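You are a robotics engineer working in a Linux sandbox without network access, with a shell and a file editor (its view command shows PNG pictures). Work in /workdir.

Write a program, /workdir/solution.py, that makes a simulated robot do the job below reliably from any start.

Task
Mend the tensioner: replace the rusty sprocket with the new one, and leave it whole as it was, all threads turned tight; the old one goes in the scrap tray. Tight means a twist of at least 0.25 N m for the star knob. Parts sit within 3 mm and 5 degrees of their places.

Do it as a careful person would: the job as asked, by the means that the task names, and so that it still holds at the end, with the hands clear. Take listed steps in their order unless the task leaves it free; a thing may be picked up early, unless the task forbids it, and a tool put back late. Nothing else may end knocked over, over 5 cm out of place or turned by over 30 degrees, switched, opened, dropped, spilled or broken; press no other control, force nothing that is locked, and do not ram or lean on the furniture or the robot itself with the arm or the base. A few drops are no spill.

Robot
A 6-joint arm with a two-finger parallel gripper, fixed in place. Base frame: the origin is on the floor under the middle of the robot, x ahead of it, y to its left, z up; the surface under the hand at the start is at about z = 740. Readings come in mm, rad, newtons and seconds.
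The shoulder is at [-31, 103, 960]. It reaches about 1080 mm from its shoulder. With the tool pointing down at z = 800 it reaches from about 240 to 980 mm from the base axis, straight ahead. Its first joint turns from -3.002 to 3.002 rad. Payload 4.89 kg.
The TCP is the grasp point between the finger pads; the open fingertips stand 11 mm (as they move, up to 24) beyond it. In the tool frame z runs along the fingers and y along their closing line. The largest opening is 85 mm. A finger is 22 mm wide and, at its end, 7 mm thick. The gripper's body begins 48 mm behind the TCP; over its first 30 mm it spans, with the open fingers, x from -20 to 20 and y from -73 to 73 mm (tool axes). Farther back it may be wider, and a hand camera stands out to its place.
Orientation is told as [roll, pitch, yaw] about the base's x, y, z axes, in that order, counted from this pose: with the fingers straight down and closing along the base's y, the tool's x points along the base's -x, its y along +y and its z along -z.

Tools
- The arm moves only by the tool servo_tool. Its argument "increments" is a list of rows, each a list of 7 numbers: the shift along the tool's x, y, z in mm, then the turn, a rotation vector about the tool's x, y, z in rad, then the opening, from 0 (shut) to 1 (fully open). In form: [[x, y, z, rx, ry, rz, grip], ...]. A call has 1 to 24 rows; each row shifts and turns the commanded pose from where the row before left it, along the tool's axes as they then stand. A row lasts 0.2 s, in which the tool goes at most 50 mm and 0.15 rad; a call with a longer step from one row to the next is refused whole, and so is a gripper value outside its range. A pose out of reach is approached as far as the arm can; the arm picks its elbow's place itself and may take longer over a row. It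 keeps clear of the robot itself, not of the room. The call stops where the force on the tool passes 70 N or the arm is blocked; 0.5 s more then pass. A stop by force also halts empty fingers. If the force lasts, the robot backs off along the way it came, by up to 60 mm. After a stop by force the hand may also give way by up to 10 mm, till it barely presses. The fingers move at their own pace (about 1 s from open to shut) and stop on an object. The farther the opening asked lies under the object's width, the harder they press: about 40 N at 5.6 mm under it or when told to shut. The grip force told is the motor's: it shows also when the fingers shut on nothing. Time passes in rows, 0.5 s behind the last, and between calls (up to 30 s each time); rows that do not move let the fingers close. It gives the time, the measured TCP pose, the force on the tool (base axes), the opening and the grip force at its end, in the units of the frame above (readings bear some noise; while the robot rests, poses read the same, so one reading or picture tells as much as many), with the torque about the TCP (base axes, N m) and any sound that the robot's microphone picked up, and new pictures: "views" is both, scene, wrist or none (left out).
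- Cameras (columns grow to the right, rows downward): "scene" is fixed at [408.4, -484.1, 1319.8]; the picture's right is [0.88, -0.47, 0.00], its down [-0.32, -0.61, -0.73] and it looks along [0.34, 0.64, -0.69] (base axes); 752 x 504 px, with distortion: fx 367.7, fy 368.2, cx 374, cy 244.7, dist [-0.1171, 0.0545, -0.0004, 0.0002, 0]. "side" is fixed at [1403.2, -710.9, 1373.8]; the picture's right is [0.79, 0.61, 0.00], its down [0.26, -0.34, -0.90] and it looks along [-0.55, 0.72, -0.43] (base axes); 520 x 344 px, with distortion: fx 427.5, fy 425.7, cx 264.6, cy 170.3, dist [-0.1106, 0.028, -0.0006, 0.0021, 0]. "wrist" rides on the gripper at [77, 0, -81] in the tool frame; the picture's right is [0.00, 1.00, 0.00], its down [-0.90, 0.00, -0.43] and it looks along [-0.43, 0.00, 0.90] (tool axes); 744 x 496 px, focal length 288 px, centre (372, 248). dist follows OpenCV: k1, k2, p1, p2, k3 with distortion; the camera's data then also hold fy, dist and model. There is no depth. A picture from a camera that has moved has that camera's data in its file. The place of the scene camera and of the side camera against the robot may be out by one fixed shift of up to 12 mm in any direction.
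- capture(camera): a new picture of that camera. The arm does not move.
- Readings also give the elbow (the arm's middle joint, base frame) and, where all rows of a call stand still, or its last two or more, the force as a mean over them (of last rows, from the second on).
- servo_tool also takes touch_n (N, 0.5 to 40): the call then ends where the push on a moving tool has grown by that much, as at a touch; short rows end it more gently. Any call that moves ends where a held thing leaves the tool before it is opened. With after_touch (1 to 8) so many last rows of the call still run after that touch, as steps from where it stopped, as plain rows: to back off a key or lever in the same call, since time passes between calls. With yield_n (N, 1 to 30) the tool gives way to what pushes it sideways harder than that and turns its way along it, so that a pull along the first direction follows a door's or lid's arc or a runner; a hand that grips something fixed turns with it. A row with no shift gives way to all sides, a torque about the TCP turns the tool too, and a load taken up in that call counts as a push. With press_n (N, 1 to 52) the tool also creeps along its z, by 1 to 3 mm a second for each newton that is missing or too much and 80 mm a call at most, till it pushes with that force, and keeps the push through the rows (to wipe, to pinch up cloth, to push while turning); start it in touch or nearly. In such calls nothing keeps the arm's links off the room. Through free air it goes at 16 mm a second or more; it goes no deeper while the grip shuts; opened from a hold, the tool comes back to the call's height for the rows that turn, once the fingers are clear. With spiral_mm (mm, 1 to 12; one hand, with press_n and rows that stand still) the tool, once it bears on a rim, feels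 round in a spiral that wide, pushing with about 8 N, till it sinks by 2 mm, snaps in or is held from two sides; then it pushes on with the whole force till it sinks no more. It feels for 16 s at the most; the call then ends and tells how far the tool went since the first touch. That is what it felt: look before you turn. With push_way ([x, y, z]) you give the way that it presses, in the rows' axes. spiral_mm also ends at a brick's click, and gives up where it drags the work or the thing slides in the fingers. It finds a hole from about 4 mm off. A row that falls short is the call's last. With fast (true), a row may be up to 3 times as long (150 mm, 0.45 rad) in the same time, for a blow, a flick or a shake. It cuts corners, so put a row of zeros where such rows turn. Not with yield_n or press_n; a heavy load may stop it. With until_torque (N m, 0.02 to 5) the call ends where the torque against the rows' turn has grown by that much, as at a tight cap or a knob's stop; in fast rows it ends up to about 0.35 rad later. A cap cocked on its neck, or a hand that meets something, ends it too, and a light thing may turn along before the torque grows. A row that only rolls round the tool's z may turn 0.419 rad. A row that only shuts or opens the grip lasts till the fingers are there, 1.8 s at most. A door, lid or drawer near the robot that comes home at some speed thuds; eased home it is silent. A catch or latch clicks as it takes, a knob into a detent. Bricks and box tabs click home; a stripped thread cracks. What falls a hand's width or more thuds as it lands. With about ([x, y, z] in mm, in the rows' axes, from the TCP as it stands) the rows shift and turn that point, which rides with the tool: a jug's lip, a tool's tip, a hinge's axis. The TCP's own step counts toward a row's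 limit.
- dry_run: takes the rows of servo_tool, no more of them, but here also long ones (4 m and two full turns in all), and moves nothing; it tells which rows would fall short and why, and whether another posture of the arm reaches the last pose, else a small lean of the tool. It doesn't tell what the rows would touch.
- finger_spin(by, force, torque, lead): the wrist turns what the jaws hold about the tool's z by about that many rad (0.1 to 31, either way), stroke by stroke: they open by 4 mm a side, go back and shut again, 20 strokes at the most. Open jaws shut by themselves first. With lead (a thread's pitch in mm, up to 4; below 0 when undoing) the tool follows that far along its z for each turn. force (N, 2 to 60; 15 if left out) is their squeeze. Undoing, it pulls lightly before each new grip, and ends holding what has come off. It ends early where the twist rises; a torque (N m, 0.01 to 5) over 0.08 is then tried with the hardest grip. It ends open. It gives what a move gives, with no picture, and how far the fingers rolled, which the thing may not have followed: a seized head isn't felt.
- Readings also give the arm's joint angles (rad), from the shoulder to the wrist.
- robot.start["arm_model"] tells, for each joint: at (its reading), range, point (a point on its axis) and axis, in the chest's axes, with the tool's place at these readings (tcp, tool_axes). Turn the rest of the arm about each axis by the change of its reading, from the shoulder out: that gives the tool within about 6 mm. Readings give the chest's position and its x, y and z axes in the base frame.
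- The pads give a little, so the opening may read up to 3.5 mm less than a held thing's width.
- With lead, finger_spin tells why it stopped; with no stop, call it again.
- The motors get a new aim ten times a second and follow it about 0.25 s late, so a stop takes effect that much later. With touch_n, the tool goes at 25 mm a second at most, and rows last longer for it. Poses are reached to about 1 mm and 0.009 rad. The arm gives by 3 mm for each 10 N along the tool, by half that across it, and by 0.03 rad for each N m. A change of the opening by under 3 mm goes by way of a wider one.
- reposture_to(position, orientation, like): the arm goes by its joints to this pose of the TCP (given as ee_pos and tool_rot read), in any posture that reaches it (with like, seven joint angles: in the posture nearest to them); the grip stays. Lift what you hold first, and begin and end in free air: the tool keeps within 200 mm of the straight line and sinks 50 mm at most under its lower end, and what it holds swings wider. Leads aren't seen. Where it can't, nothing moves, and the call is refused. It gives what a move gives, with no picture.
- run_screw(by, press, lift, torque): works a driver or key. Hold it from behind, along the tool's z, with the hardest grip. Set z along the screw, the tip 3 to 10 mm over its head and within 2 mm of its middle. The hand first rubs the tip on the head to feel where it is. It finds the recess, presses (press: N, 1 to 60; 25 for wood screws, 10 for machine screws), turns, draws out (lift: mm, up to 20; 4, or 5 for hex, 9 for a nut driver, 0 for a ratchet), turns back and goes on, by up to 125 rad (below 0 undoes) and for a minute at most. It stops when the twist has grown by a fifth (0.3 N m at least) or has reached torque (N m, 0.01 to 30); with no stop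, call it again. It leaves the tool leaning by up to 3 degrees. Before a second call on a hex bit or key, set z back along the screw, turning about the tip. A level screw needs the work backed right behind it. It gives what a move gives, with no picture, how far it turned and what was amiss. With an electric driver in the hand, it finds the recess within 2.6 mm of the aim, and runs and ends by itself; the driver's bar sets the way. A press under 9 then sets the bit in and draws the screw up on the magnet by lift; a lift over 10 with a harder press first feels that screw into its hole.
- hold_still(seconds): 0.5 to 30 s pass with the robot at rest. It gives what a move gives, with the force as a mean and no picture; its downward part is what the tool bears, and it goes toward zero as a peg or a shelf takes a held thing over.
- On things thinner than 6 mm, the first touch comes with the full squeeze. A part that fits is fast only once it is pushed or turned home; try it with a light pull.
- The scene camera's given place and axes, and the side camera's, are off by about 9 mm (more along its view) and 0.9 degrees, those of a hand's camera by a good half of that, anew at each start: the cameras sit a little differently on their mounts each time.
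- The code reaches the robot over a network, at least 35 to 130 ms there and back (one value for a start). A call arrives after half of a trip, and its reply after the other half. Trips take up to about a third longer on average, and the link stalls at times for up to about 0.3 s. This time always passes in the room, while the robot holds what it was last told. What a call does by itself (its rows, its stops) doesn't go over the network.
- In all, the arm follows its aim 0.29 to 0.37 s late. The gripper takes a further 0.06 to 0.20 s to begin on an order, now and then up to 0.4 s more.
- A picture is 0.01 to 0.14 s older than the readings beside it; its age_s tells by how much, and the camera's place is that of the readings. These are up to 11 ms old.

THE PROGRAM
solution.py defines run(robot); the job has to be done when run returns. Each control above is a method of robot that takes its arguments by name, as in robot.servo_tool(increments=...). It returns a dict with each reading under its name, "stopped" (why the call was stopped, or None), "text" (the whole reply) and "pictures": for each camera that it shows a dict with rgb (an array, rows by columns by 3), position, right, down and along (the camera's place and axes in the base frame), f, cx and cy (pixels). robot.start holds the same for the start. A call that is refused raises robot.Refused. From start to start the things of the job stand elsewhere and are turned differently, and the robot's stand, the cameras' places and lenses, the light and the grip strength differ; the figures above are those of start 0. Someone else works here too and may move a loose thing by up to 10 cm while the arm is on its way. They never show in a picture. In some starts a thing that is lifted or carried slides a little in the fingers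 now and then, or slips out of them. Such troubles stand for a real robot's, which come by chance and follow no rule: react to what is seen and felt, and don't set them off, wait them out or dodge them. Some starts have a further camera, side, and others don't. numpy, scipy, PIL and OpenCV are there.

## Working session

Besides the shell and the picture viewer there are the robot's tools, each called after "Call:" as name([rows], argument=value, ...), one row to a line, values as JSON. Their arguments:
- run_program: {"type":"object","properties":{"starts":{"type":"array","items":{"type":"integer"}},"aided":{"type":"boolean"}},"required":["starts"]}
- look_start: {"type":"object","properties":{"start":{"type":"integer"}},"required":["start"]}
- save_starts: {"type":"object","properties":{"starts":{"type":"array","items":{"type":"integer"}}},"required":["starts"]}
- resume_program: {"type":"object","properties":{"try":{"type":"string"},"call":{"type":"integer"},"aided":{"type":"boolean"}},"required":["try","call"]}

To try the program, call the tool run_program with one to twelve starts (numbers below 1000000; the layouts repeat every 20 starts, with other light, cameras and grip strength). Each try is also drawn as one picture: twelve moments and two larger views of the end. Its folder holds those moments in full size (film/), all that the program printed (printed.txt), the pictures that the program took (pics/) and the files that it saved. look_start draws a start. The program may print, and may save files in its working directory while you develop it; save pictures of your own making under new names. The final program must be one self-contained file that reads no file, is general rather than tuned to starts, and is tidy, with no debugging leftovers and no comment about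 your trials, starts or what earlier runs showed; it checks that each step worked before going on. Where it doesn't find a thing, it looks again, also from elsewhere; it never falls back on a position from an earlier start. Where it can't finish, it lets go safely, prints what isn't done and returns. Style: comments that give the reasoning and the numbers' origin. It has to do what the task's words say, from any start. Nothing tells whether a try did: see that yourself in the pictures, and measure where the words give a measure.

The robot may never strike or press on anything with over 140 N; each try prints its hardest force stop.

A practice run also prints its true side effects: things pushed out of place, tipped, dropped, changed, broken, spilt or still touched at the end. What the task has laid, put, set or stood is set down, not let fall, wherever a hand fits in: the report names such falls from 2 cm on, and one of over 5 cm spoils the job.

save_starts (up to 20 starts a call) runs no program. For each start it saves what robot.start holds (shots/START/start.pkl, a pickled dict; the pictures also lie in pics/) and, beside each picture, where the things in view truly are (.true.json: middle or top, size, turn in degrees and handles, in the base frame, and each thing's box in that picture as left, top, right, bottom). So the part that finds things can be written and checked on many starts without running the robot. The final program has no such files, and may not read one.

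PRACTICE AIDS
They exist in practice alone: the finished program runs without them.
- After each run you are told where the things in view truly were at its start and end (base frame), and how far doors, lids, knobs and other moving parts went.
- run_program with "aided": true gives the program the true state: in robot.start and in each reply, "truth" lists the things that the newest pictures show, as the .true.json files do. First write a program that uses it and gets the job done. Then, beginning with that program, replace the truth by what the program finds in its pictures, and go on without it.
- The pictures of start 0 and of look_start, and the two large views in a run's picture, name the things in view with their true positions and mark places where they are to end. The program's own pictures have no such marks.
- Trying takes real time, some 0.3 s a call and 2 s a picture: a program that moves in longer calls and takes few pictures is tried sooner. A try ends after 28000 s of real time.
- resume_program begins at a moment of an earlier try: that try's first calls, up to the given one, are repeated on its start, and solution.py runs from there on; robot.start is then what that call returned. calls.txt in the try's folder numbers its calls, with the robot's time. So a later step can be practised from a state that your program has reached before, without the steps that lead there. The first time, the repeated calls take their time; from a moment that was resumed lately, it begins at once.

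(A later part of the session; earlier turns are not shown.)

Call:
run_program(starts=[3,4,5,6,7,8,9,10,11,12,13,14], aided=true)

```text
start 3: the program ran to its end; ended at 761 s after 268 calls; force stops 0; side effects: none; picture: runs/014_start3/film.png
truly, at the start (base frame, mm): new sprocket middle [387.0, 562.0, 750.0], turned 120.0 degrees; chain guard middle [275.0, 570.0, 793.0], turned 0.0 degrees; star knob middle [300.0, 570.0, 814.0], turned 0.0 degrees; rusty sprocket middle [301.0, 570.0, 776.0], turned 0.0 degrees; scrap top [509.0, 575.0, 744.0], turned -174.0 degrees
truly, at the end (base frame, mm): new sprocket middle [300.0, 570.0, 776.0], turned 179.0 degrees; chain guard middle [275.0, 570.0, 793.0], turned -1.0 degrees; star knob middle [300.0, 570.0, 814.0], turned 31.0 degrees; rusty sprocket middle [510.0, 576.0, 754.0], turned 0.0 degrees; scrap top [509.0, 575.0, 744.0], turned -174.0 degrees; leaflet middle [290.0, 776.0, 873.0], turned 0.0 degrees; scrap tray middle [509.0, 575.0, 755.0], turned -174.0 degrees
.0  
#246 720.2 tighten>over_knob>view_axle [299.6, 577.8, 870.2] [0.0, -0.002, 1.557] F [-0.4, 0.2, 0.4] Mz 0.01 w 84.9 0.2  
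#247 721.4 tighten>over_knob>view_axle [299.8, 577.8, 858.1] [0.0, -0.002, 1.557] F [-0.1, 0.7, -0.7] Mz 0.01 w 84.9 0.1  
#248 PIC tighten>over_knob>view_axle
#249 723.4 tighten>over_knob [300.2, 569.7, 857.9] [0.001, 0.0, 1.405] F [0.8, -0.8, -0.2] Mz 0.0 w 56.8 0.1  
#250 724.5 tighten>over_knob>settle [300.2, 569.7, 855.6] [0.001, 0.0, 1.405] F [0.0, 0.9, 0.4] Mz -0.03 w 56.8 0.1  
#251 726.5 tighten>over_knob [300.2, 569.9, 834.8] [0.001, 0.0, 1.405] F [0.0, 0.7, 0.3] Mz 0.01 w 56.8 0.1  
#252 740.3 tighten>spin [300.0, 569.9, 834.7] [0.002, 0.0, 1.114] F [0.3, 0.0, -0.4] Mz 0.03 w 58.2 0.0 the twist at the wrist rose to the torque asked for ['fingers rolled: 0.14']
#253 741.6 tighten>over_knob>view_axle [299.4, 569.8, 869.9] [0.002, 0.0, 1.114] F [-0.4, 0.2, -0.6] Mz -0.01 w 58.2 0.1  
#254 743.3 tighten>over_knob>view_axle [299.9, 578.2, 869.5] [0.002, 0.0, 1.566] F [0.0, -0.5, 0.1] Mz -0.02 w 84.9 0.1  
#255 744.5 tighten>over_knob>view_axle [300.1, 578.1, 857.6] [0.002, 0.0, 1.566] F [0.5, -0.1, 0.1] Mz 0.01 w 84.9 0.1  
#256 PIC tighten>over_knob>view_axle
#257 746.8 tighten>over_knob [300.1, 570.4, 857.7] [0.003, 0.002, 1.091] F [0.7, -0.4, 0.2] Mz 0.03 w 56.9 0.2  
#258 748.0 tighten>over_knob>settle [299.8, 569.3, 855.6] [0.003, 0.002, 1.091] F [-0.5, -0.8, -0.9] Mz -0.02 w 56.9 0.1  
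#259 749.1 tighten>over_knob>settle [300.0, 570.2, 855.5] [0.003, 0.002, 1.091] F [0.1, 0.0, 0.0] Mz -0.01 w 56.9 0.0  
#260 751.0 tighten>over_knob [299.8, 569.6, 833.6] [0.003, 0.002, 1.091] F [0.5, -0.4, -0.1] Mz 0.01 w 56.9 0.0  
NOTE knob -0.43027521025953774
#261 753.0 tighten>fingers [299.9, 569.6, 833.8] [0.002, 0.0, 1.091] F [-1.7, 2.0, 0.1] Mz 0.16 w 39.2 34.8  
#262 754.1 tighten [299.9, 569.5, 833.6] [0.004, 0.002, 1.079] F [-0.5, -0.1, -0.5] Mz 0.34 w 39.2 34.6  
#263 755.2 tighten [299.9, 569.5, 833.6] [0.003, 0.001, 1.053] F [2.5, -2.2, 0.1] Mz 0.36 w 39.2 34.9  
#264 756.4 tighten [299.8, 569.4, 833.7] [0.004, 0.002, 1.028] F [-0.3, -1.3, -0.3] Mz 0.51 w 39.2 34.3  
NOTE twist 0.51
#265 758.1 tighten>fingers [299.8, 569.2, 834.7] [0.004, 0.002, 1.018] F [0.4, 0.1, -0.2] Mz -0.01 w 56.7 0.0  
#266 759.4 overlook [299.9, 569.6, 870.5] [0.004, 0.002, 1.018] F [-0.1, -0.4, 0.3] Mz -0.02 w 56.7 0.0  
#267 761.1 overlook [300.4, 529.9, 938.8] [0.004, 0.0, 1.562] F [-0.6, 0.7, 1.1] Mz 0.01 w 85.3 0.1  
#268 PIC overlook
NOTE end

start 4: the program ran to its end; ended at 533 s after 222 calls; force stops 0; side effects: none; picture: runs/014_start4/film.png
truly, at the start (base frame, mm): new sprocket middle [780.0, 135.0, 750.0], turned 89.0 degrees; chain guard middle [633.0, 173.0, 793.0], turned -45.0 degrees; star knob middle [651.0, 156.0, 814.0], turned -45.0 degrees; rusty sprocket middle [651.0, 155.0, 776.0], turned -45.0 degrees; scrap top [856.0, -7.0, 744.0], turned -45.0 degrees
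truly, at the end (base frame, mm): new sprocket middle [651.0, 156.0, 776.0], turned 89.0 degrees; spacer collar middle [650.0, 156.0, 792.0], turned -45.0 degrees; chain guard middle [670.0, 5.0, 747.0], turned -45.0 degrees; star knob middle [575.0, 84.0, 754.0], turned 45.0 degrees; rusty sprocket middle [856.0, -7.0, 754.0], turned -45.0 degrees; scrap top [856.0, -7.0, 744.0], turned -45.0 degrees; scrap tray middle [856.0, -7.0, 755.0], turned -45.0 degrees
.002, 0.0, 0.78] F [-0.1, 0.3, -0.2] Mz 0.0 w 38.1 0.1  
#194 494.4 mount>pick_up [670.4, 194.9, 802.3] [0.002, 0.0, 0.78] F [-0.2, 0.4, 0.3] Mz -0.05 w 38.1 0.2  
#195 PIC mount>pick_up
#196 496.8 mount>pick_up>find>overlook [671.3, 194.7, 869.0] [0.002, 0.0, 0.78] F [0.0, 0.6, 0.2] Mz 0.02 w 38.1 0.1  
#197 498.1 mount>pick_up>find>overlook [685.4, 208.9, 939.4] [0.007, 0.004, 0.78] F [0.4, -0.2, -0.6] Mz 0.03 w 85.2 0.1  
#198 PIC mount>pick_up>find>overlook
#199 500.2 mount>pick_up>find>overlook [765.5, 154.7, 939.0] [0.009, 0.004, 0.778] F [0.3, -0.4, 0.4] Mz 0.0 w 85.2 0.0  
#200 PIC mount>pick_up>find>overlook
#201 502.9 mount>pick_up>find>overlook [629.9, 21.6, 940.8] [0.002, 0.004, 0.78] F [-0.2, 0.1, -0.4] Mz -0.01 w 85.2 0.2  
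#202 PIC mount>pick_up>find>overlook
#203 505.8 mount>pick_up>find>overlook [447.6, 206.1, 940.6] [0.002, 0.005, 0.78] F [-0.9, -0.5, -0.3] Mz 0.01 w 85.2 0.1  
#204 PIC mount>pick_up>find>overlook
#205 508.4 mount>pick_up>find>overlook [582.9, 339.2, 940.2] [0.002, 0.007, 0.78] F [0.4, 0.3, -0.4] Mz 0.0 w 85.2 0.0  
#206 PIC mount>pick_up>find>overlook
#207 512.5 mount>pick_up>find>overlook [879.8, -2.3, 938.9] [0.002, 0.006, 0.78] F [0.0, 0.4, -0.7] Mz -0.01 w 85.2 0.1  
#208 PIC mount>pick_up>find>overlook
#209 515.1 mount>pick_up>find>overlook [783.9, -134.7, 939.0] [0.002, 0.006, 0.78] F [-0.1, 0.1, -0.5] Mz 0.02 w 85.2 0.1  
#210 PIC mount>pick_up>find>overlook
Trying again: the spacer collar is not in sight.
#211 518.4 mount>pick_up>find>overlook [764.7, 156.0, 939.7] [0.002, 0.006, 0.78] F [-0.3, -0.2, -0.2] Mz 0.03 w 85.2 0.0  
#212 PIC mount>pick_up>find>overlook
#213 520.9 mount>pick_up>find>overlook [629.9, 21.9, 940.2] [0.002, 0.004, 0.78] F [-0.1, 0.2, 0.4] Mz 0.05 w 85.2 0.0  
#214 PIC mount>pick_up>find>overlook
#215 523.9 mount>pick_up>find>overlook [446.3, 206.9, 940.5] [0.002, 0.006, 0.78] F [0.2, 0.2, -0.4] Mz 0.01 w 85.2 0.0  
#216 PIC mount>pick_up>find>overlook
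#217 526.5 mount>pick_up>find>overlook [579.9, 340.3, 940.2] [0.002, 0.007, 0.78] F [-0.1, -0.4, 0.5] Mz 0.05 w 85.2 0.1  
#218 PIC mount>pick_up>find>overlook
#219 530.5 mount>pick_up>find>overlook [881.3, -0.8, 939.6] [0.004, 0.005, 0.78] F [0.8, -0.2, -0.1] Mz -0.01 w 85.2 0.1  
#220 PIC mount>pick_up>find>overlook
#221 533.1 mount>pick_up>find>overlook [785.1, -133.9, 939.2] [0.002, 0.005, 0.78] F [0.5, -0.3, -0.4] Mz -0.03 w 85.2 0.0  
#222 PIC mount>pick_up>find>overlook
Trying again: the spacer collar is not in sight.
too many
NOTE end

start 5: the program ran to its end; ended at 729 s after 245 calls; force stops 0; side effects: none; picture: runs/014_start5/film.png
truly, at the start (base frame, mm): new sprocket middle [472.0, -499.0, 750.0], turned 94.0 degrees; chain guard middle [570.0, -425.0, 793.0], turned -90.0 degrees; star knob middle [570.0, -450.0, 814.0], turned -90.0 degrees; rusty sprocket middle [570.0, -450.0, 776.0], turned -90.0 degrees; scrap top [651.0, -623.0, 744.0], turned -7.0 degrees
truly, at the end (base frame, mm): new sprocket middle [570.0, -450.0, 776.0], turned 94.0 degrees; chain guard middle [570.0, -425.0, 793.0], turned -90.0 degrees; star knob middle [570.0, -450.0, 814.0], turned -58.0 degrees; rusty sprocket middle [652.0, -625.0, 754.0], turned -90.0 degrees; scrap top [651.0, -623.0, 744.0], turned -7.0 degrees; scrap tray middle [651.0, -623.0, 755.0], turned -7.0 degrees; leaflet middle [899.0, -386.0, 873.0], turned -83.0 degrees
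.3, -0.3] Mz 0.04 w 57.6 0.0  
#224 621.1 tighten>over_knob>view_axle [577.2, -449.9, 870.4] [0.003, 0.0, -0.133] F [-0.3, -0.4, 0.2] Mz 0.02 w 85.5 0.2  
#225 622.3 tighten>over_knob>view_axle [577.2, -449.9, 870.5] [0.002, -0.002, 0.009] F [0.3, -0.6, -0.6] Mz -0.01 w 85.5 0.1  
#226 623.4 tighten>over_knob>view_axle [577.4, -450.5, 858.8] [0.002, -0.002, 0.007] F [0.7, 0.5, -0.6] Mz 0.02 w 85.5 0.1  
#227 PIC tighten>over_knob>view_axle
#228 625.5 tighten>over_knob [569.1, -450.9, 858.9] [0.002, -0.004, -0.325] F [0.4, 0.3, 0.5] Mz 0.0 w 57.3 0.1  
#229 626.7 tighten>over_knob>settle [569.0, -450.7, 860.8] [0.002, -0.004, -0.325] F [-1.0, -0.5, -0.5] Mz -0.04 w 57.3 0.1  
#230 627.8 tighten>over_knob>settle [569.7, -450.2, 860.8] [0.002, -0.004, -0.325] F [-0.1, 0.8, 0.3] Mz -0.01 w 57.3 0.1  
#231 629.8 tighten>over_knob [569.4, -449.7, 839.9] [0.002, -0.004, -0.325] F [0.9, -0.1, -1.0] Mz 0.01 w 57.3 0.0  
#232 708.6 tighten>spin [570.0, -449.9, 838.0] [0.009, -0.009, -2.562] F [0.0, -0.1, 0.3] Mz 0.04 w 57.5 0.0 the twist at the wrist rose to the torque asked for ['fingers rolled: 18.012']
#233 710.0 tighten>over_knob>view_axle [569.8, -450.0, 870.6] [-0.002, -0.009, -2.562] F [0.3, -0.1, -1.1] Mz 0.02 w 57.5 0.1  
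#234 714.7 tighten>over_knob>view_axle [577.9, -449.9, 870.3] [-0.002, -0.002, 0.009] F [-0.1, 0.4, -0.6] Mz 0.01 w 85.4 0.0  
#235 715.9 tighten>over_knob>view_axle [577.8, -449.8, 858.9] [-0.002, -0.002, 0.009] F [-0.1, -0.3, -1.1] Mz -0.01 w 85.4 0.0  
#236 PIC tighten>over_knob>view_axle
#237 718.2 tighten>over_knob [570.0, -449.8, 858.4] [0.002, 0.002, -0.473] F [-0.2, -0.2, -0.5] Mz 0.01 w 57.3 0.0  
#238 719.3 tighten>over_knob>settle [570.2, -449.8, 857.3] [0.002, 0.002, -0.471] F [0.2, -0.2, -0.1] Mz -0.02 w 57.3 0.0  
#239 721.2 tighten>over_knob [570.1, -449.8, 835.0] [0.002, 0.002, -0.471] F [0.6, -0.7, 1.2] Mz 0.0 w 57.3 0.0  
NOTE knob -0.17292758757093907
#240 723.2 tighten>fingers [569.9, -450.0, 835.2] [0.0, 0.002, -0.471] F [1.1, 1.5, 1.9] Mz 0.01 w 39.2 42.9  
#241 724.3 tighten [569.9, -450.1, 835.1] [0.003, 0.002, -0.483] F [-1.0, 2.3, 1.2] Mz 0.58 w 39.2 43.0  
NOTE twist 0.58
#242 726.3 tighten>fingers [569.9, -450.0, 835.1] [0.002, 0.002, -0.494] F [0.1, 0.2, -0.1] Mz 0.01 w 57.5 0.2  
#243 727.7 overlook [570.0, -450.2, 870.0] [0.002, 0.002, -0.494] F [0.3, 0.0, 0.1] Mz 0.0 w 57.5 0.1  
#244 729.4 overlook [529.7, -449.9, 940.1] [0.0, -0.003, 0.005] F [0.1, 0.2, 0.7] Mz 0.03 w 85.1 0.1  
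#245 PIC overlook
NOTE end

start 6: the program ran to its end; ended at 610 s after 235 calls; force stops 0; side effects: ct guard is still touched; picture: runs/014_start6/film.png
truly, at the start (base frame, mm): new sprocket middle [612.0, -282.0, 750.0], turned -31.0 degrees; chain guard middle [520.0, -275.0, 793.0], turned -90.0 degrees; star knob middle [520.0, -300.0, 814.0], turned -90.0 degrees; rusty sprocket middle [520.0, -300.0, 776.0], turned -90.0 degrees; scrap top [550.0, -560.0, 744.0], turned -90.0 degrees
truly, at the end (base frame, mm): new sprocket middle [521.0, -300.0, 776.0], turned -31.0 degrees; chain guard middle [519.0, -275.0, 793.0], turned -90.0 degrees; star knob middle [418.0, -303.0, 754.0], turned -60.0 degrees; rusty sprocket middle [551.0, -560.0, 754.0], turned -90.0 degrees; scrap top [550.0, -560.0, 744.0], turned -90.0 degrees; leaflet middle [784.0, -365.0, 873.0], turned -89.0 degrees; scrap tray middle [550.0, -560.0, 755.0], turned -90.0 degrees
, -1.573] F [-0.5, 1.5, -0.4] Mz 0.0 w 53.9 28.3  
#219 567.6 mount>settle [520.8, -274.6, 829.8] [0.0, 0.002, -1.573] F [-0.1, 0.7, -1.0] Mz 0.0 w 53.9 28.6  
#220 568.7 mount>settle [519.6, -274.9, 829.7] [0.0, 0.004, -1.573] F [0.3, 1.2, -1.0] Mz 0.01 w 53.9 28.6  
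#221 569.9 mount>settle [519.6, -274.9, 829.7] [0.0, 0.004, -1.573] F [-0.1, 0.6, -0.7] Mz 0.0 w 53.9 28.3  
#222 571.1 mount>settle [520.4, -274.1, 830.5] [0.0, 0.002, -1.573] F [-0.4, -0.2, -1.2] Mz -0.02 w 53.9 28.8  
#223 572.3 mount>settle [519.5, -274.3, 829.9] [0.0, 0.002, -1.571] F [1.2, 0.1, -0.5] Mz 0.02 w 53.9 29.0  
#224 574.5 mount>carry [519.8, -274.7, 815.0] [0.0, 0.0, -1.573] F [-0.3, 0.2, 0.7] Mz 0.0 w 53.9 28.7 stopped in row 8: the force on the tool changed by as much as was asked 
#225 580.0 mount>feel_in [519.6, -273.6, 814.5] [0.002, -0.011, -1.58] F [-0.4, -1.7, 0.4] Mz 0.0 w 53.9 28.8 stopped in row 5: it sank and bears again, or is held from two sides ['the tool went since the first touch: [0.0, 0.9, -0.1]']
NOTE seated chain guard [-0.51  0.78  5.31]
Trying again: the chain guard does not go down to its seat.
#226 582.2 mount>bring_over>carry [520.8, -273.2, 848.6] [-0.002, -0.002, -1.579] F [-0.7, -0.2, -0.1] Mz -0.03 w 53.9 29.1  
#227 583.3 mount>bring_over>carry [521.0, -274.0, 848.4] [-0.002, -0.002, -1.571] F [-0.7, -0.5, -0.7] Mz -0.04 w 53.9 28.6  
#228 PIC mount>see_grasp
NOTE slide chain guard [ 0.07 -0.    5.67] 0.9603960396039604
#229 585.2 mount>settle [520.7, -274.1, 830.0] [-0.002, -0.002, -1.571] F [-0.4, 0.3, -0.4] Mz 0.01 w 53.9 28.5  
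#230 586.4 mount>settle [520.7, -274.2, 830.1] [-0.002, -0.002, -1.571] F [-1.3, -0.5, -0.5] Mz -0.03 w 53.9 28.7  
#231 587.6 mount>settle [519.8, -274.4, 830.4] [-0.002, -0.002, -1.571] F [0.6, -0.1, -1.2] Mz 0.01 w 53.9 28.6  
#232 588.7 mount>settle [519.8, -274.4, 830.4] [-0.002, -0.002, -1.571] F [0.1, 1.0, -0.7] Mz -0.02 w 53.9 28.6  
#233 589.9 mount>settle [520.1, -274.7, 830.2] [-0.002, 0.0, -1.571] F [-0.9, 2.7, -0.2] Mz 0.02 w 53.9 29.0  
#234 592.1 mount>carry [520.1, -274.5, 814.9] [0.0, -0.002, -1.571] F [0.5, 0.7, -0.4] Mz -0.03 w 53.9 28.7 stopped in row 8: the force on the tool changed by as much as was asked 
#235 609.5 mount>feel_in [519.5, -274.9, 814.2] [-0.002, 0.007, -1.578] F [0.7, -3.7, 3.1] Mz -0.01 w 53.9 28.6  ['the tool went since the first touch: [-0.7, -0.4, -0.5]']
NOTE seated chain guard [-0.69 -0.1   5.  ]
Trying again: the chain guard does not go down to its seat.
too many
NOTE end

start 7: the program ran to its end; ended at 799 s after 271 calls; force stops 0; side effects: none; picture: runs/014_start7/film.png
truly, at the start (base frame, mm): new sprocket middle [577.0, 29.0, 750.0], turned -110.0 degrees; chain guard middle [527.0, 209.0, 793.0], turned -45.0 degrees; star knob middle [544.0, 191.0, 814.0], turned -45.0 degrees; rusty sprocket middle [545.0, 191.0, 776.0], turned -45.0 degrees; scrap top [750.0, 28.0, 744.0], turned -45.0 degrees
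truly, at the end (base frame, mm): new sprocket middle [544.0, 191.0, 776.0], turned -110.0 degrees; chain guard middle [527.0, 209.0, 793.0], turned -45.0 degrees; star knob middle [544.0, 191.0, 814.0], turned 106.0 degrees; rusty sprocket middle [751.0, 29.0, 754.0], turned -45.0 degrees; scrap top [750.0, 28.0, 744.0], turned -45.0 degrees; leaflet middle [652.0, 385.0, 873.0], turned -47.0 degrees; scrap tray middle [750.0, 28.0, 755.0], turned -45.0 degrees
58.2 tighten>over_knob>view_axle [550.1, 196.9, 869.6] [0.004, 0.002, 0.789] F [0.3, -0.9, 0.0] Mz -0.04 w 85.0 0.2  
#250 759.1 tighten>over_knob>view_axle [550.1, 196.8, 869.7] [0.003, 0.002, 0.787] F [0.1, 0.0, 0.6] Mz -0.02 w 85.0 0.1  
#251 760.2 tighten>over_knob>view_axle [550.1, 197.0, 858.0] [0.003, 0.002, 0.787] F [0.6, 1.4, -0.6] Mz -0.04 w 85.0 0.1  
#252 PIC tighten>over_knob>view_axle
#253 762.0 tighten>over_knob [544.3, 191.1, 857.4] [0.006, 0.002, 0.611] F [0.8, 0.8, 0.1] Mz 0.03 w 57.3 0.1  
#254 763.1 tighten>over_knob>settle [544.6, 191.1, 854.5] [0.004, 0.002, 0.613] F [-0.4, -0.6, 0.0] Mz 0.01 w 57.3 0.0  
#255 765.0 tighten>over_knob [544.4, 191.4, 832.2] [0.005, 0.002, 0.613] F [-0.4, 0.1, -0.1] Mz 0.02 w 57.3 0.1  
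#256 779.4 tighten>spin [544.6, 191.2, 832.3] [0.003, 0.002, 0.29] F [-0.5, 0.3, -0.6] Mz 0.03 w 57.3 0.2 the twist at the wrist rose to the torque asked for ['fingers rolled: 0.14']
#257 780.6 tighten>over_knob>view_axle [544.0, 191.7, 869.3] [0.003, 0.002, 0.29] F [0.4, -0.3, -0.7] Mz 0.01 w 57.3 0.0  
#258 782.4 tighten>over_knob>view_axle [550.2, 196.2, 869.5] [0.003, 0.002, 0.789] F [-0.7, -0.2, 0.5] Mz 0.0 w 85.1 0.0  
#259 783.5 tighten>over_knob>view_axle [550.2, 196.3, 858.4] [0.003, 0.002, 0.787] F [0.0, 0.5, 0.1] Mz 0.01 w 85.1 0.0  
#260 PIC tighten>over_knob>view_axle
#261 785.6 tighten>over_knob [544.4, 190.5, 858.0] [0.004, 0.002, 0.325] F [1.1, -0.6, -0.1] Mz 0.0 w 57.1 0.0  
#262 786.7 tighten>over_knob>settle [544.5, 190.7, 855.9] [0.004, 0.002, 0.325] F [0.1, 0.7, 0.7] Mz 0.01 w 57.1 0.1  
#263 788.6 tighten>over_knob [544.5, 190.7, 834.3] [0.004, 0.002, 0.325] F [0.1, -0.5, 0.1] Mz -0.01 w 57.1 0.2  
NOTE knob -0.3033647587202495
#264 790.5 tighten>fingers [544.4, 190.9, 834.5] [0.007, 0.001, 0.324] F [-1.0, 2.9, 1.5] Mz 0.16 w 39.4 37.6  
#265 791.6 tighten [544.3, 190.9, 834.4] [0.001, -0.002, 0.311] F [0.3, -1.0, 1.0] Mz 0.33 w 39.4 37.6  
#266 792.7 tighten [544.2, 190.9, 834.3] [0.005, -0.002, 0.285] F [-0.1, -0.6, 1.0] Mz 0.26 w 39.4 37.8  
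#267 793.8 tighten [544.2, 190.9, 834.2] [0.007, -0.002, 0.258] F [-1.1, -2.1, -0.3] Mz 0.44 w 39.4 37.3  
NOTE twist 0.44
#268 795.5 tighten>fingers [544.1, 190.9, 834.2] [0.0, -0.005, 0.25] F [0.2, -0.1, 0.0] Mz 0.01 w 56.8 0.1  
#269 796.8 overlook [544.0, 191.0, 870.6] [0.002, 0.002, 0.25] F [0.5, -0.3, 0.8] Mz 0.01 w 56.8 0.0  
#270 798.5 overlook [516.0, 162.5, 939.3] [0.002, 0.0, 0.789] F [-0.8, 0.0, 0.2] Mz 0.04 w 85.1 0.0  
#271 PIC overlook
NOTE end

start 8: the program ran to its end; ended at 795 s after 269 calls; force stops 0; side effects: none; picture: runs/014_start8/film.png
truly, at the start (base frame, mm): new sprocket middle [842.0, 36.0, 750.0], turned -94.0 degrees; chain guard middle [704.0, 103.0, 793.0], turned -45.0 degrees; star knob middle [721.0, 85.0, 814.0], turned -45.0 degrees; rusty sprocket middle [722.0, 85.0, 776.0], turned -45.0 degrees; scrap top [926.0, -78.0, 744.0], turned -45.0 degrees
truly, at the end (base frame, mm): new sprocket middle [721.0, 84.0, 776.0], turned -95.0 degrees; chain guard middle [704.0, 102.0, 793.0], turned -45.0 degrees; star knob middle [721.0, 85.0, 814.0], turned -15.0 degrees; rusty sprocket middle [927.0, -78.0, 754.0], turned -45.0 degrees; scrap top [926.0, -78.0, 744.0], turned -45.0 degrees; scrap tray middle [926.0, -78.0, 755.0], turned -45.0 degrees; leaflet middle [837.0, 416.0, 873.0], turned -54.0 degrees
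52] F [0.5, 0.2, 0.1] Mz -0.01 w 57.4 0.2  
#248 756.2 tighten>over_knob [721.3, 84.4, 832.8] [0.001, 0.002, 0.452] F [-0.5, 0.0, 0.3] Mz -0.04 w 57.4 0.1  
#249 769.4 tighten>spin [721.1, 84.8, 833.0] [0.005, 0.0, 0.306] F [-0.3, -0.4, 0.4] Mz -0.02 w 57.5 0.1 the twist at the wrist rose to the torque asked for ['fingers rolled: 0.0']
#250 770.7 tighten>over_knob>view_axle [720.8, 84.8, 871.2] [0.005, 0.0, 0.306] F [0.2, -0.1, -0.6] Mz -0.01 w 57.5 0.1  
#251 772.5 tighten>over_knob>view_axle [726.2, 90.0, 870.8] [0.0, -0.002, 0.789] F [-0.2, -0.3, 0.5] Mz 0.02 w 85.3 0.0  
#252 773.7 tighten>over_knob>view_axle [726.4, 90.0, 858.3] [0.0, -0.001, 0.787] F [0.2, -0.3, -0.4] Mz 0.0 w 85.3 0.1  
#253 PIC tighten>over_knob>view_axle
#254 776.0 tighten>over_knob [721.3, 84.3, 857.9] [0.0, -0.002, 0.279] F [0.4, 0.9, 1.0] Mz 0.0 w 57.3 0.0  
#255 777.1 tighten>over_knob>settle [721.3, 84.3, 855.2] [0.0, -0.002, 0.279] F [0.3, 1.2, 0.0] Mz 0.0 w 57.3 0.1  
#256 778.3 tighten>over_knob>settle [721.3, 84.3, 855.2] [0.0, -0.002, 0.279] F [-0.2, 0.2, 0.4] Mz 0.03 w 57.3 0.1  
#257 779.5 tighten>over_knob>settle [721.8, 85.3, 855.3] [0.0, -0.002, 0.279] F [-0.3, 0.7, -0.7] Mz -0.01 w 57.3 0.1  
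#258 780.7 tighten>over_knob>settle [720.8, 85.8, 855.4] [0.0, -0.002, 0.279] F [0.0, 0.2, -1.2] Mz -0.03 w 57.3 0.0  
#259 781.8 tighten>over_knob>settle [720.8, 85.8, 855.4] [0.0, -0.002, 0.279] F [0.7, 0.0, -0.4] Mz 0.02 w 57.3 0.0  
#260 783.0 tighten>over_knob>settle [721.3, 84.3, 855.5] [0.0, -0.002, 0.279] F [-0.2, 0.6, 0.1] Mz 0.01 w 57.3 0.0  
#261 784.2 tighten>over_knob>settle [721.7, 85.6, 855.5] [0.0, -0.002, 0.279] F [-0.2, 0.0, 0.4] Mz 0.01 w 57.3 0.1  
#262 786.2 tighten>over_knob [721.8, 85.1, 833.7] [0.0, -0.002, 0.279] F [0.7, -0.6, 0.3] Mz -0.04 w 57.3 0.0  
NOTE knob -1.1127387573988017
#263 787.9 tighten>fingers [721.7, 85.2, 833.9] [0.002, -0.002, 0.279] F [-2.2, 2.5, 1.6] Mz 0.15 w 39.4 36.6  
#264 789.1 tighten [721.6, 85.1, 833.8] [0.005, -0.004, 0.267] F [1.3, 2.7, -0.2] Mz 0.33 w 39.4 36.0  
#265 790.2 tighten [721.6, 85.1, 833.8] [0.004, 0.002, 0.245] F [-0.7, 1.7, 1.5] Mz 0.61 w 39.4 36.3  
NOTE twist 0.61
#266 792.0 tighten>fingers [721.6, 85.1, 833.7] [0.002, 0.001, 0.234] F [-0.1, -0.1, -0.2] Mz 0.02 w 56.8 0.2  
#267 793.4 overlook [722.8, 84.8, 870.7] [0.002, 0.001, 0.234] F [-0.5, 0.7, 0.3] Mz -0.01 w 56.8 0.1  
#268 795.1 overlook [694.2, 56.1, 939.1] [0.0, -0.003, 0.784] F [-1.0, -0.7, -0.6] Mz 0.01 w 85.2 0.0  
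#269 PIC overlook
NOTE end

start 9: the program ran to its end; ended at 802 s after 272 calls; force stops 0; side effects: none; picture: runs/014_start9/film.png
truly, at the start (base frame, mm): new sprocket middle [537.0, -398.0, 750.0], turned -41.0 degrees; chain guard middle [620.0, -275.0, 793.0], turned -90.0 degrees; star knob middle [620.0, -300.0, 814.0], turned -90.0 degrees; rusty sprocket middle [620.0, -300.0, 776.0], turned -90.0 degrees; scrap top [650.0, -560.0, 744.0], turned -90.0 degrees
truly, at the end (base frame, mm): new sprocket middle [621.0, -301.0, 776.0], turned -41.0 degrees; chain guard middle [620.0, -275.0, 793.0], turned -90.0 degrees; star knob middle [620.0, -300.0, 814.0], turned -61.0 degrees; rusty sprocket middle [649.0, -560.0, 754.0], turned -90.0 degrees; scrap top [650.0, -560.0, 744.0], turned -90.0 degrees; leaflet middle [872.0, -369.0, 873.0], turned -99.0 degrees; scrap tray middle [650.0, -560.0, 755.0], turned -90.0 degrees
axle [627.7, -300.2, 870.0] [-0.007, 0.0, 0.005] F [-1.0, 0.3, -0.9] Mz 0.0 w 85.3 0.1  
#251 761.3 tighten>over_knob>view_axle [627.7, -300.2, 858.6] [-0.007, 0.0, 0.005] F [-0.1, 0.1, 0.2] Mz -0.01 w 85.3 0.1  
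#252 PIC tighten>over_knob>view_axle
#253 763.2 tighten>over_knob [619.1, -300.4, 858.4] [-0.007, 0.0, -0.157] F [-0.1, -0.3, 0.3] Mz 0.01 w 57.2 0.1  
#254 764.3 tighten>over_knob>settle [619.3, -300.4, 855.3] [-0.007, 0.0, -0.155] F [-0.1, -0.1, 0.8] Mz -0.02 w 57.2 0.1  
#255 765.5 tighten>over_knob>settle [619.4, -300.5, 855.4] [-0.001, 0.0, -0.162] F [0.0, 0.4, 1.0] Mz 0.01 w 57.2 0.1  
#256 766.6 tighten>over_knob>settle [619.8, -299.8, 855.4] [-0.001, 0.0, -0.162] F [-0.1, 0.0, -0.6] Mz 0.0 w 57.2 0.1  
#257 768.6 tighten>over_knob [619.8, -299.6, 833.2] [-0.001, 0.0, -0.162] F [-0.9, -0.2, -0.8] Mz -0.02 w 57.2 0.1  
#258 782.6 tighten>spin [619.8, -299.8, 833.1] [0.0, 0.0, -0.492] F [0.1, -0.4, -0.2] Mz 0.01 w 57.7 0.1 the twist at the wrist rose to the torque asked for ['fingers rolled: 0.14']
#259 783.9 tighten>over_knob>view_axle [620.1, -299.2, 870.0] [-0.002, -0.002, -0.492] F [-0.4, -1.5, 0.5] Mz 0.0 w 57.7 0.0  
#260 785.7 tighten>over_knob>view_axle [628.5, -300.2, 869.7] [0.0, 0.0, 0.005] F [0.3, 0.4, -0.4] Mz 0.01 w 85.2 0.0  
#261 786.8 tighten>over_knob>view_axle [628.8, -300.6, 858.6] [0.0, 0.0, 0.004] F [0.2, -0.9, -0.3] Mz 0.02 w 85.2 0.0  
#262 PIC tighten>over_knob>view_axle
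#263 789.2 tighten>over_knob [619.5, -300.1, 857.8] [0.0, 0.0, 0.527] F [0.8, -0.6, -0.2] Mz 0.02 w 57.5 0.1  
#264 790.3 tighten>over_knob>settle [619.4, -299.7, 856.9] [0.0, 0.0, 0.525] F [0.3, -0.6, -0.5] Mz -0.01 w 57.5 0.1  
#265 791.5 tighten>over_knob>settle [619.6, -300.0, 855.8] [0.0, 0.0, 0.525] F [0.1, 1.1, 0.0] Mz 0.0 w 57.5 0.1  
#266 793.4 tighten>over_knob [619.9, -300.0, 833.9] [0.002, 0.0, 0.525] F [0.0, -0.4, 0.6] Mz 0.04 w 57.5 0.0  
NOTE knob -0.4617071933415673
#267 795.4 tighten>fingers [619.9, -300.1, 834.0] [0.002, 0.0, 0.525] F [2.5, -1.1, 0.3] Mz -0.03 w 39.3 37.9  
#268 796.5 tighten [619.9, -300.1, 833.9] [0.003, 0.0, 0.515] F [0.8, -1.5, -0.9] Mz 0.45 w 39.3 38.0  
NOTE twist 0.45
#269 798.7 tighten>fingers [619.9, -300.1, 833.8] [0.005, 0.0, 0.513] F [0.0, 0.7, -0.1] Mz 0.03 w 56.8 0.0  
#270 800.0 overlook [620.5, -300.5, 869.7] [0.005, 0.0, 0.504] F [-0.1, -0.5, 0.6] Mz 0.01 w 56.8 0.1  
#271 801.8 overlook [579.5, -300.2, 940.4] [-0.003, -0.003, 0.005] F [-0.7, 0.2, 0.2] Mz 0.01 w 85.4 0.0  
#272 PIC overlook
NOTE end

start 10: the program ran to its end; ended at 821 s after 289 calls; force stops 0; side effects: none; picture: runs/014_start10/film.png
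truly, at the start (base frame, mm): new sprocket middle [799.0, 199.0, 750.0], turned -115.0 degrees; chain guard middle [633.0, 173.0, 793.0], turned -45.0 degrees; star knob middle [651.0, 156.0, 814.0], turned -45.0 degrees; rusty sprocket middle [651.0, 155.0, 776.0], turned -45.0 degrees; scrap top [755.0, 33.0, 744.0], turned 90.0 degrees
truly, at the end (base frame, mm): new sprocket middle [650.0, 155.0, 776.0], turned -116.0 degrees; chain guard middle [632.0, 173.0, 793.0], turned -45.0 degrees; star knob middle [651.0, 156.0, 814.0], turned -134.0 degrees; rusty sprocket middle [758.0, 34.0, 754.0], turned -45.0 degrees; scrap top [755.0, 33.0, 744.0], turned 90.0 degrees; scrap tray middle [755.0, 33.0, 755.0], turned 90.0 degrees; leaflet middle [834.0, 426.0, 873.0], turned -44.0 degrees
01 w 56.9 0.2  
#268 781.5 tighten>over_knob>settle [650.3, 155.3, 855.1] [0.003, 0.004, 0.612] F [0.2, -0.2, -1.8] Mz 0.01 w 56.9 0.0  
#269 782.6 tighten>over_knob>settle [650.3, 155.4, 855.0] [0.003, 0.004, 0.612] F [0.0, -0.6, -0.4] Mz 0.0 w 56.9 0.0  
#270 783.8 tighten>over_knob>settle [651.5, 155.6, 854.9] [0.003, 0.004, 0.612] F [0.1, -0.1, 0.2] Mz -0.03 w 56.9 0.1  
#271 784.9 tighten>over_knob>settle [650.2, 155.3, 854.9] [0.003, 0.004, 0.612] F [-0.2, -0.6, -0.5] Mz 0.01 w 56.9 0.1  
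#272 786.0 tighten>over_knob>settle [650.2, 156.6, 855.1] [0.003, 0.004, 0.612] F [0.0, 0.0, 0.5] Mz 0.02 w 56.9 0.1  
#273 787.2 tighten>over_knob>settle [650.1, 155.5, 855.1] [0.003, 0.004, 0.612] F [-0.2, -0.3, 0.2] Mz 0.02 w 56.9 0.1  
#274 789.1 tighten>over_knob [651.7, 155.7, 833.0] [0.003, 0.004, 0.612] F [-0.8, 0.1, -0.2] Mz 0.0 w 56.9 0.0  
#275 802.5 tighten>spin [651.5, 156.0, 833.1] [0.005, 0.003, 0.327] F [0.3, -0.5, 0.7] Mz -0.03 w 57.6 0.1 the twist at the wrist rose to the torque asked for ['fingers rolled: 0.157']
#276 803.8 tighten>over_knob>view_axle [651.2, 156.0, 871.0] [0.005, 0.003, 0.327] F [-0.1, -0.3, -0.2] Mz -0.02 w 58.2 0.0  
#277 805.6 tighten>over_knob>view_axle [655.6, 161.6, 870.9] [0.0, 0.002, 0.789] F [-0.4, -0.9, 0.0] Mz -0.02 w 85.0 0.1  
#278 806.7 tighten>over_knob>view_axle [654.6, 161.3, 858.4] [0.0, 0.002, 0.787] F [-0.3, -0.3, -0.2] Mz 0.01 w 85.0 0.1  
#279 PIC tighten>over_knob>view_axle
#280 809.0 tighten>over_knob [649.3, 155.6, 858.0] [0.0, 0.002, 0.304] F [0.4, -0.5, 0.1] Mz 0.0 w 57.5 0.2  
#281 810.2 tighten>over_knob>settle [650.3, 155.7, 855.0] [0.0, 0.002, 0.305] F [-1.0, 0.5, 0.0] Mz -0.02 w 57.5 0.1  
#282 812.1 tighten>over_knob [650.7, 155.9, 832.7] [0.0, 0.002, 0.305] F [0.7, 0.8, -0.1] Mz -0.01 w 57.5 0.0  
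NOTE knob -1.4312235419358785
#283 814.0 tighten>fingers [650.7, 155.7, 832.9] [0.0, 0.002, 0.305] F [1.2, 1.6, -0.5] Mz 0.16 w 39.2 33.2  
#284 815.1 tighten [650.8, 155.8, 832.8] [-0.002, 0.004, 0.291] F [-2.0, -1.8, 0.4] Mz 0.18 w 39.2 33.1  
#285 816.3 tighten [651.0, 155.8, 832.8] [0.0, 0.005, 0.269] F [-2.4, 0.3, -0.4] Mz 0.57 w 39.2 32.8  
NOTE twist 0.57
#286 818.0 tighten>fingers [651.7, 156.0, 833.7] [0.0, -0.003, 0.249] F [-0.1, -1.2, -0.3] Mz 0.0 w 57.2 0.0  
#287 819.3 overlook [650.7, 155.8, 871.6] [0.0, -0.003, 0.249] F [0.5, 0.0, -0.8] Mz 0.01 w 57.2 0.0  
#288 821.0 overlook [621.1, 125.9, 941.3] [0.003, -0.001, 0.791] F [-0.5, 0.4, -0.2] Mz 0.01 w 85.1 0.1  
#289 PIC overlook
NOTE end

start 11: the program ran to its end; ended at 819 s after 283 calls; force stops 0; side effects: none; picture: runs/014_start11/film.png
truly, at the start (base frame, mm): new sprocket middle [889.0, 183.0, 750.0], turned -48.0 degrees; chain guard middle [704.0, 103.0, 793.0], turned -45.0 degrees; star knob middle [721.0, 85.0, 814.0], turned -45.0 degrees; rusty sprocket middle [722.0, 85.0, 776.0], turned -45.0 degrees; scrap top [892.0, -29.0, 744.0], turned 90.0 degrees
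truly, at the end (base frame, mm): new sprocket middle [721.0, 85.0, 776.0], turned -47.0 degrees; chain guard middle [703.0, 102.0, 793.0], turned -45.0 degrees; star knob middle [721.0, 85.0, 814.0], turned -12.0 degrees; rusty sprocket middle [892.0, -28.0, 754.0], turned -45.0 degrees; scrap top [892.0, -29.0, 744.0], turned 90.0 degrees; scrap tray middle [892.0, -29.0, 755.0], turned 90.0 degrees; leaflet middle [1024.0, 296.0, 873.0], turned -45.0 degrees
le [727.0, 90.3, 869.2] [0.003, -0.003, 0.646] F [0.3, -0.9, 0.0] Mz -0.02 w 84.7 0.0  
#262 778.4 tighten>over_knob>view_axle [726.8, 90.4, 869.7] [0.003, -0.003, 0.785] F [-0.6, -0.4, -0.5] Mz 0.0 w 84.7 0.1  
#263 779.6 tighten>over_knob>view_axle [726.9, 90.4, 857.9] [0.003, -0.004, 0.784] F [-0.7, 0.5, 0.8] Mz -0.03 w 84.7 0.1  
#264 PIC tighten>over_knob>view_axle
#265 781.7 tighten>over_knob [721.5, 84.1, 857.1] [0.005, -0.004, 0.471] F [-0.6, -0.3, 0.8] Mz -0.01 w 56.7 0.1  
#266 782.9 tighten>over_knob>settle [721.7, 84.2, 855.1] [0.003, -0.004, 0.471] F [0.0, -0.4, 0.2] Mz -0.02 w 56.7 0.0  
#267 784.0 tighten>over_knob>settle [721.6, 84.1, 856.1] [0.003, -0.004, 0.471] F [-0.6, -0.8, -0.6] Mz 0.0 w 56.7 0.0  
#268 785.2 tighten>over_knob>settle [720.9, 84.9, 856.2] [0.003, -0.004, 0.471] F [0.9, 0.1, -0.4] Mz 0.0 w 56.7 0.1  
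#269 787.2 tighten>over_knob [721.5, 85.4, 833.2] [0.003, -0.004, 0.471] F [-0.1, -0.4, 0.0] Mz 0.0 w 56.7 0.1  
#270 800.7 tighten>spin [721.8, 84.9, 833.3] [0.007, -0.005, 0.305] F [-0.3, 0.9, -0.2] Mz 0.0 w 57.8 0.1 the twist at the wrist rose to the torque asked for ['fingers rolled: 0.122']
#271 802.1 tighten>over_knob>view_axle [723.0, 83.7, 869.0] [-0.001, -0.009, 0.305] F [0.2, -0.2, 0.8] Mz -0.02 w 57.8 0.0  
#272 803.9 tighten>over_knob>view_axle [726.9, 90.3, 869.5] [-0.003, 0.005, 0.785] F [-0.3, -0.5, 0.1] Mz -0.03 w 84.9 0.0  
#273 805.0 tighten>over_knob>view_axle [727.1, 90.3, 856.9] [-0.005, 0.005, 0.784] F [-1.0, -0.5, 0.5] Mz 0.02 w 84.9 0.0  
#274 PIC tighten>over_knob>view_axle
#275 807.4 tighten>over_knob [721.1, 85.5, 857.2] [-0.004, 0.0, 0.321] F [0.1, -0.6, -0.1] Mz 0.01 w 57.4 0.1  
#276 808.6 tighten>over_knob>settle [721.2, 85.3, 856.4] [-0.004, 0.0, 0.321] F [1.0, 1.1, -0.6] Mz 0.02 w 57.4 0.0  
#277 810.5 tighten>over_knob [721.2, 85.4, 833.1] [-0.004, 0.0, 0.321] F [0.0, -0.7, 0.0] Mz 0.03 w 57.4 0.2  
NOTE knob -0.4776063481755273
#278 812.5 tighten>fingers [721.3, 85.0, 833.3] [-0.005, 0.0, 0.321] F [1.6, 0.0, 0.6] Mz -0.12 w 39.3 33.9  
#279 813.7 tighten [721.3, 85.0, 833.2] [-0.002, 0.0, 0.309] F [-1.9, 0.0, 0.6] Mz 0.42 w 39.3 34.2  
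NOTE twist 0.42
#280 815.5 tighten>fingers [721.3, 85.0, 833.1] [-0.001, 0.0, 0.298] F [-0.3, 0.0, 0.3] Mz -0.05 w 56.6 0.1  
#281 816.8 overlook [720.8, 83.9, 869.5] [-0.001, 0.0, 0.298] F [0.3, 0.1, 0.2] Mz 0.02 w 56.6 0.2  
#282 818.6 overlook [692.6, 55.9, 939.0] [-0.005, 0.003, 0.785] F [-0.2, -0.8, 0.4] Mz -0.02 w 85.2 0.0  
#283 PIC overlook
NOTE end

start 12: the program ran to its end; ended at 872 s after 296 calls; force stops 0; side effects: none; picture: runs/014_start12/film.png
truly, at the start (base frame, mm): new sprocket middle [732.0, 116.0, 750.0], turned -15.0 degrees; chain guard middle [597.0, 138.0, 793.0], turned -45.0 degrees; star knob middle [615.0, 120.0, 814.0], turned -45.0 degrees; rusty sprocket middle [615.0, 120.0, 776.0], turned -45.0 degrees; scrap top [820.0, -42.0, 744.0], turned -45.0 degrees
truly, at the end (base frame, mm): new sprocket middle [616.0, 120.0, 776.0], turned -15.0 degrees; chain guard middle [597.0, 138.0, 793.0], turned -45.0 degrees; star knob middle [615.0, 120.0, 814.0], turned -14.0 degrees; rusty sprocket middle [818.0, -44.0, 754.0], turned -45.0 degrees; scrap top [820.0, -42.0, 744.0], turned -45.0 degrees; scrap tray middle [820.0, -42.0, 755.0], turned -45.0 degrees; leaflet middle [772.0, 359.0, 873.0], turned -45.0 degrees
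1] F [-0.1, 0.3, 0.4] Mz 0.0 w 57.2 0.1  
#275 828.9 tighten>over_knob>settle [614.3, 121.1, 856.1] [0.0, -0.004, 0.441] F [0.6, 0.5, 0.4] Mz 0.02 w 57.2 0.0  
#276 830.1 tighten>over_knob>settle [615.1, 120.4, 855.8] [0.0, -0.004, 0.441] F [-0.2, 0.0, 0.3] Mz 0.0 w 57.2 0.0  
#277 832.3 tighten>over_knob [615.7, 119.3, 833.5] [0.0, -0.004, 0.441] F [0.1, -0.5, 0.2] Mz 0.01 w 57.2 0.0  
#278 846.0 tighten>spin [615.2, 120.5, 833.7] [0.005, -0.005, 0.33] F [-0.9, 0.8, -0.5] Mz 0.0 w 57.4 0.1 the twist at the wrist rose to the torque asked for ['fingers rolled: 0.0']
#279 847.4 tighten>over_knob>view_axle [616.0, 119.6, 870.4] [0.005, -0.005, 0.33] F [-0.7, -0.5, -1.1] Mz 0.03 w 57.4 0.1  
#280 849.3 tighten>over_knob>view_axle [620.4, 125.9, 869.8] [0.0, 0.002, 0.79] F [-0.6, 0.5, 0.8] Mz -0.01 w 85.2 0.1  
#281 850.5 tighten>over_knob>view_axle [620.7, 126.9, 857.7] [0.0, 0.002, 0.789] F [0.0, -0.3, -0.4] Mz 0.0 w 85.2 0.0  
#282 PIC tighten>over_knob>view_axle
#283 852.9 tighten>over_knob [615.0, 120.4, 857.2] [0.0, 0.002, 0.307] F [0.1, -0.1, -0.1] Mz 0.0 w 57.3 0.1  
#284 854.1 tighten>over_knob>settle [615.7, 119.8, 855.2] [0.0, 0.002, 0.309] F [-0.3, -0.1, -0.4] Mz -0.01 w 57.3 0.1  
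#285 855.4 tighten>over_knob>settle [615.7, 119.8, 855.2] [0.0, 0.002, 0.3] F [-0.5, 0.8, -0.2] Mz -0.03 w 57.3 0.0  
#286 856.6 tighten>over_knob>settle [614.9, 120.8, 856.4] [0.0, 0.002, 0.3] F [-0.1, -0.3, 0.7] Mz -0.01 w 57.3 0.0  
#287 857.8 tighten>over_knob>settle [614.9, 120.7, 856.3] [0.0, 0.002, 0.3] F [0.5, -0.1, -0.6] Mz -0.03 w 57.3 0.0  
#288 859.1 tighten>over_knob>settle [615.7, 120.4, 857.5] [0.0, 0.002, 0.3] F [-0.2, 0.1, 0.4] Mz 0.01 w 57.3 0.0  
#289 861.1 tighten>over_knob [616.7, 119.8, 833.8] [0.0, 0.002, 0.3] F [-0.5, 0.1, 0.1] Mz -0.01 w 57.3 0.0  
NOTE knob -0.3518575909311039
#290 863.1 tighten>fingers [616.5, 120.8, 834.1] [0.004, -0.002, 0.3] F [3.3, 0.0, -1.0] Mz -0.24 w 39.3 41.7  
#291 864.4 tighten [616.4, 120.7, 834.0] [0.005, -0.002, 0.292] F [4.6, -0.3, 0.5] Mz 0.28 w 39.3 41.6  
#292 865.6 tighten [616.3, 120.6, 834.0] [0.007, -0.003, 0.267] F [-0.1, 4.9, 1.9] Mz 0.7 w 39.3 41.8  
NOTE twist 0.7
#293 868.3 tighten>fingers [616.3, 120.7, 833.9] [0.009, -0.004, 0.265] F [1.2, 0.6, -0.4] Mz -0.06 w 57.4 0.1  
#294 869.7 overlook [613.6, 119.3, 871.0] [-0.004, 0.0, 0.257] F [0.8, -0.4, -0.2] Mz 0.0 w 57.4 0.1  
#295 871.6 overlook [587.3, 93.6, 940.4] [-0.002, 0.002, 0.793] F [0.7, -0.2, 1.1] Mz 0.0 w 85.0 0.0  
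#296 PIC overlook
NOTE end

start 13: the program ran to its end; ended at 779 s after 259 calls; force stops 0; side effects: none; picture: runs/014_start13/film.png
truly, at the start (base frame, mm): new sprocket middle [722.0, -350.0, 750.0], turned -42.0 degrees; chain guard middle [570.0, -275.0, 793.0], turned -90.0 degrees; star knob middle [570.0, -300.0, 814.0], turned -90.0 degrees; rusty sprocket middle [570.0, -300.0, 776.0], turned -90.0 degrees; scrap top [582.0, -504.0, 744.0], turned -12.0 degrees; scrap tray middle [582.0, -504.0, 755.0], turned -12.0 degrees
truly, at the end (base frame, mm): new sprocket middle [570.0, -301.0, 776.0], turned -42.0 degrees; chain guard middle [570.0, -275.0, 793.0], turned -90.0 degrees; star knob middle [570.0, -300.0, 814.0], turned 119.0 degrees; rusty sprocket middle [582.0, -505.0, 754.0], turned -90.0 degrees; scrap top [582.0, -504.0, 744.0], turned -12.0 degrees; scrap tray middle [582.0, -504.0, 755.0], turned -12.0 degrees; leaflet middle [906.0, -262.0, 873.0], turned -90.0 degrees
ghten>over_knob>settle [570.2, -299.6, 855.5] [0.0, 0.0, -0.328] F [-0.6, -0.4, 0.0] Mz 0.01 w 56.8 0.0  
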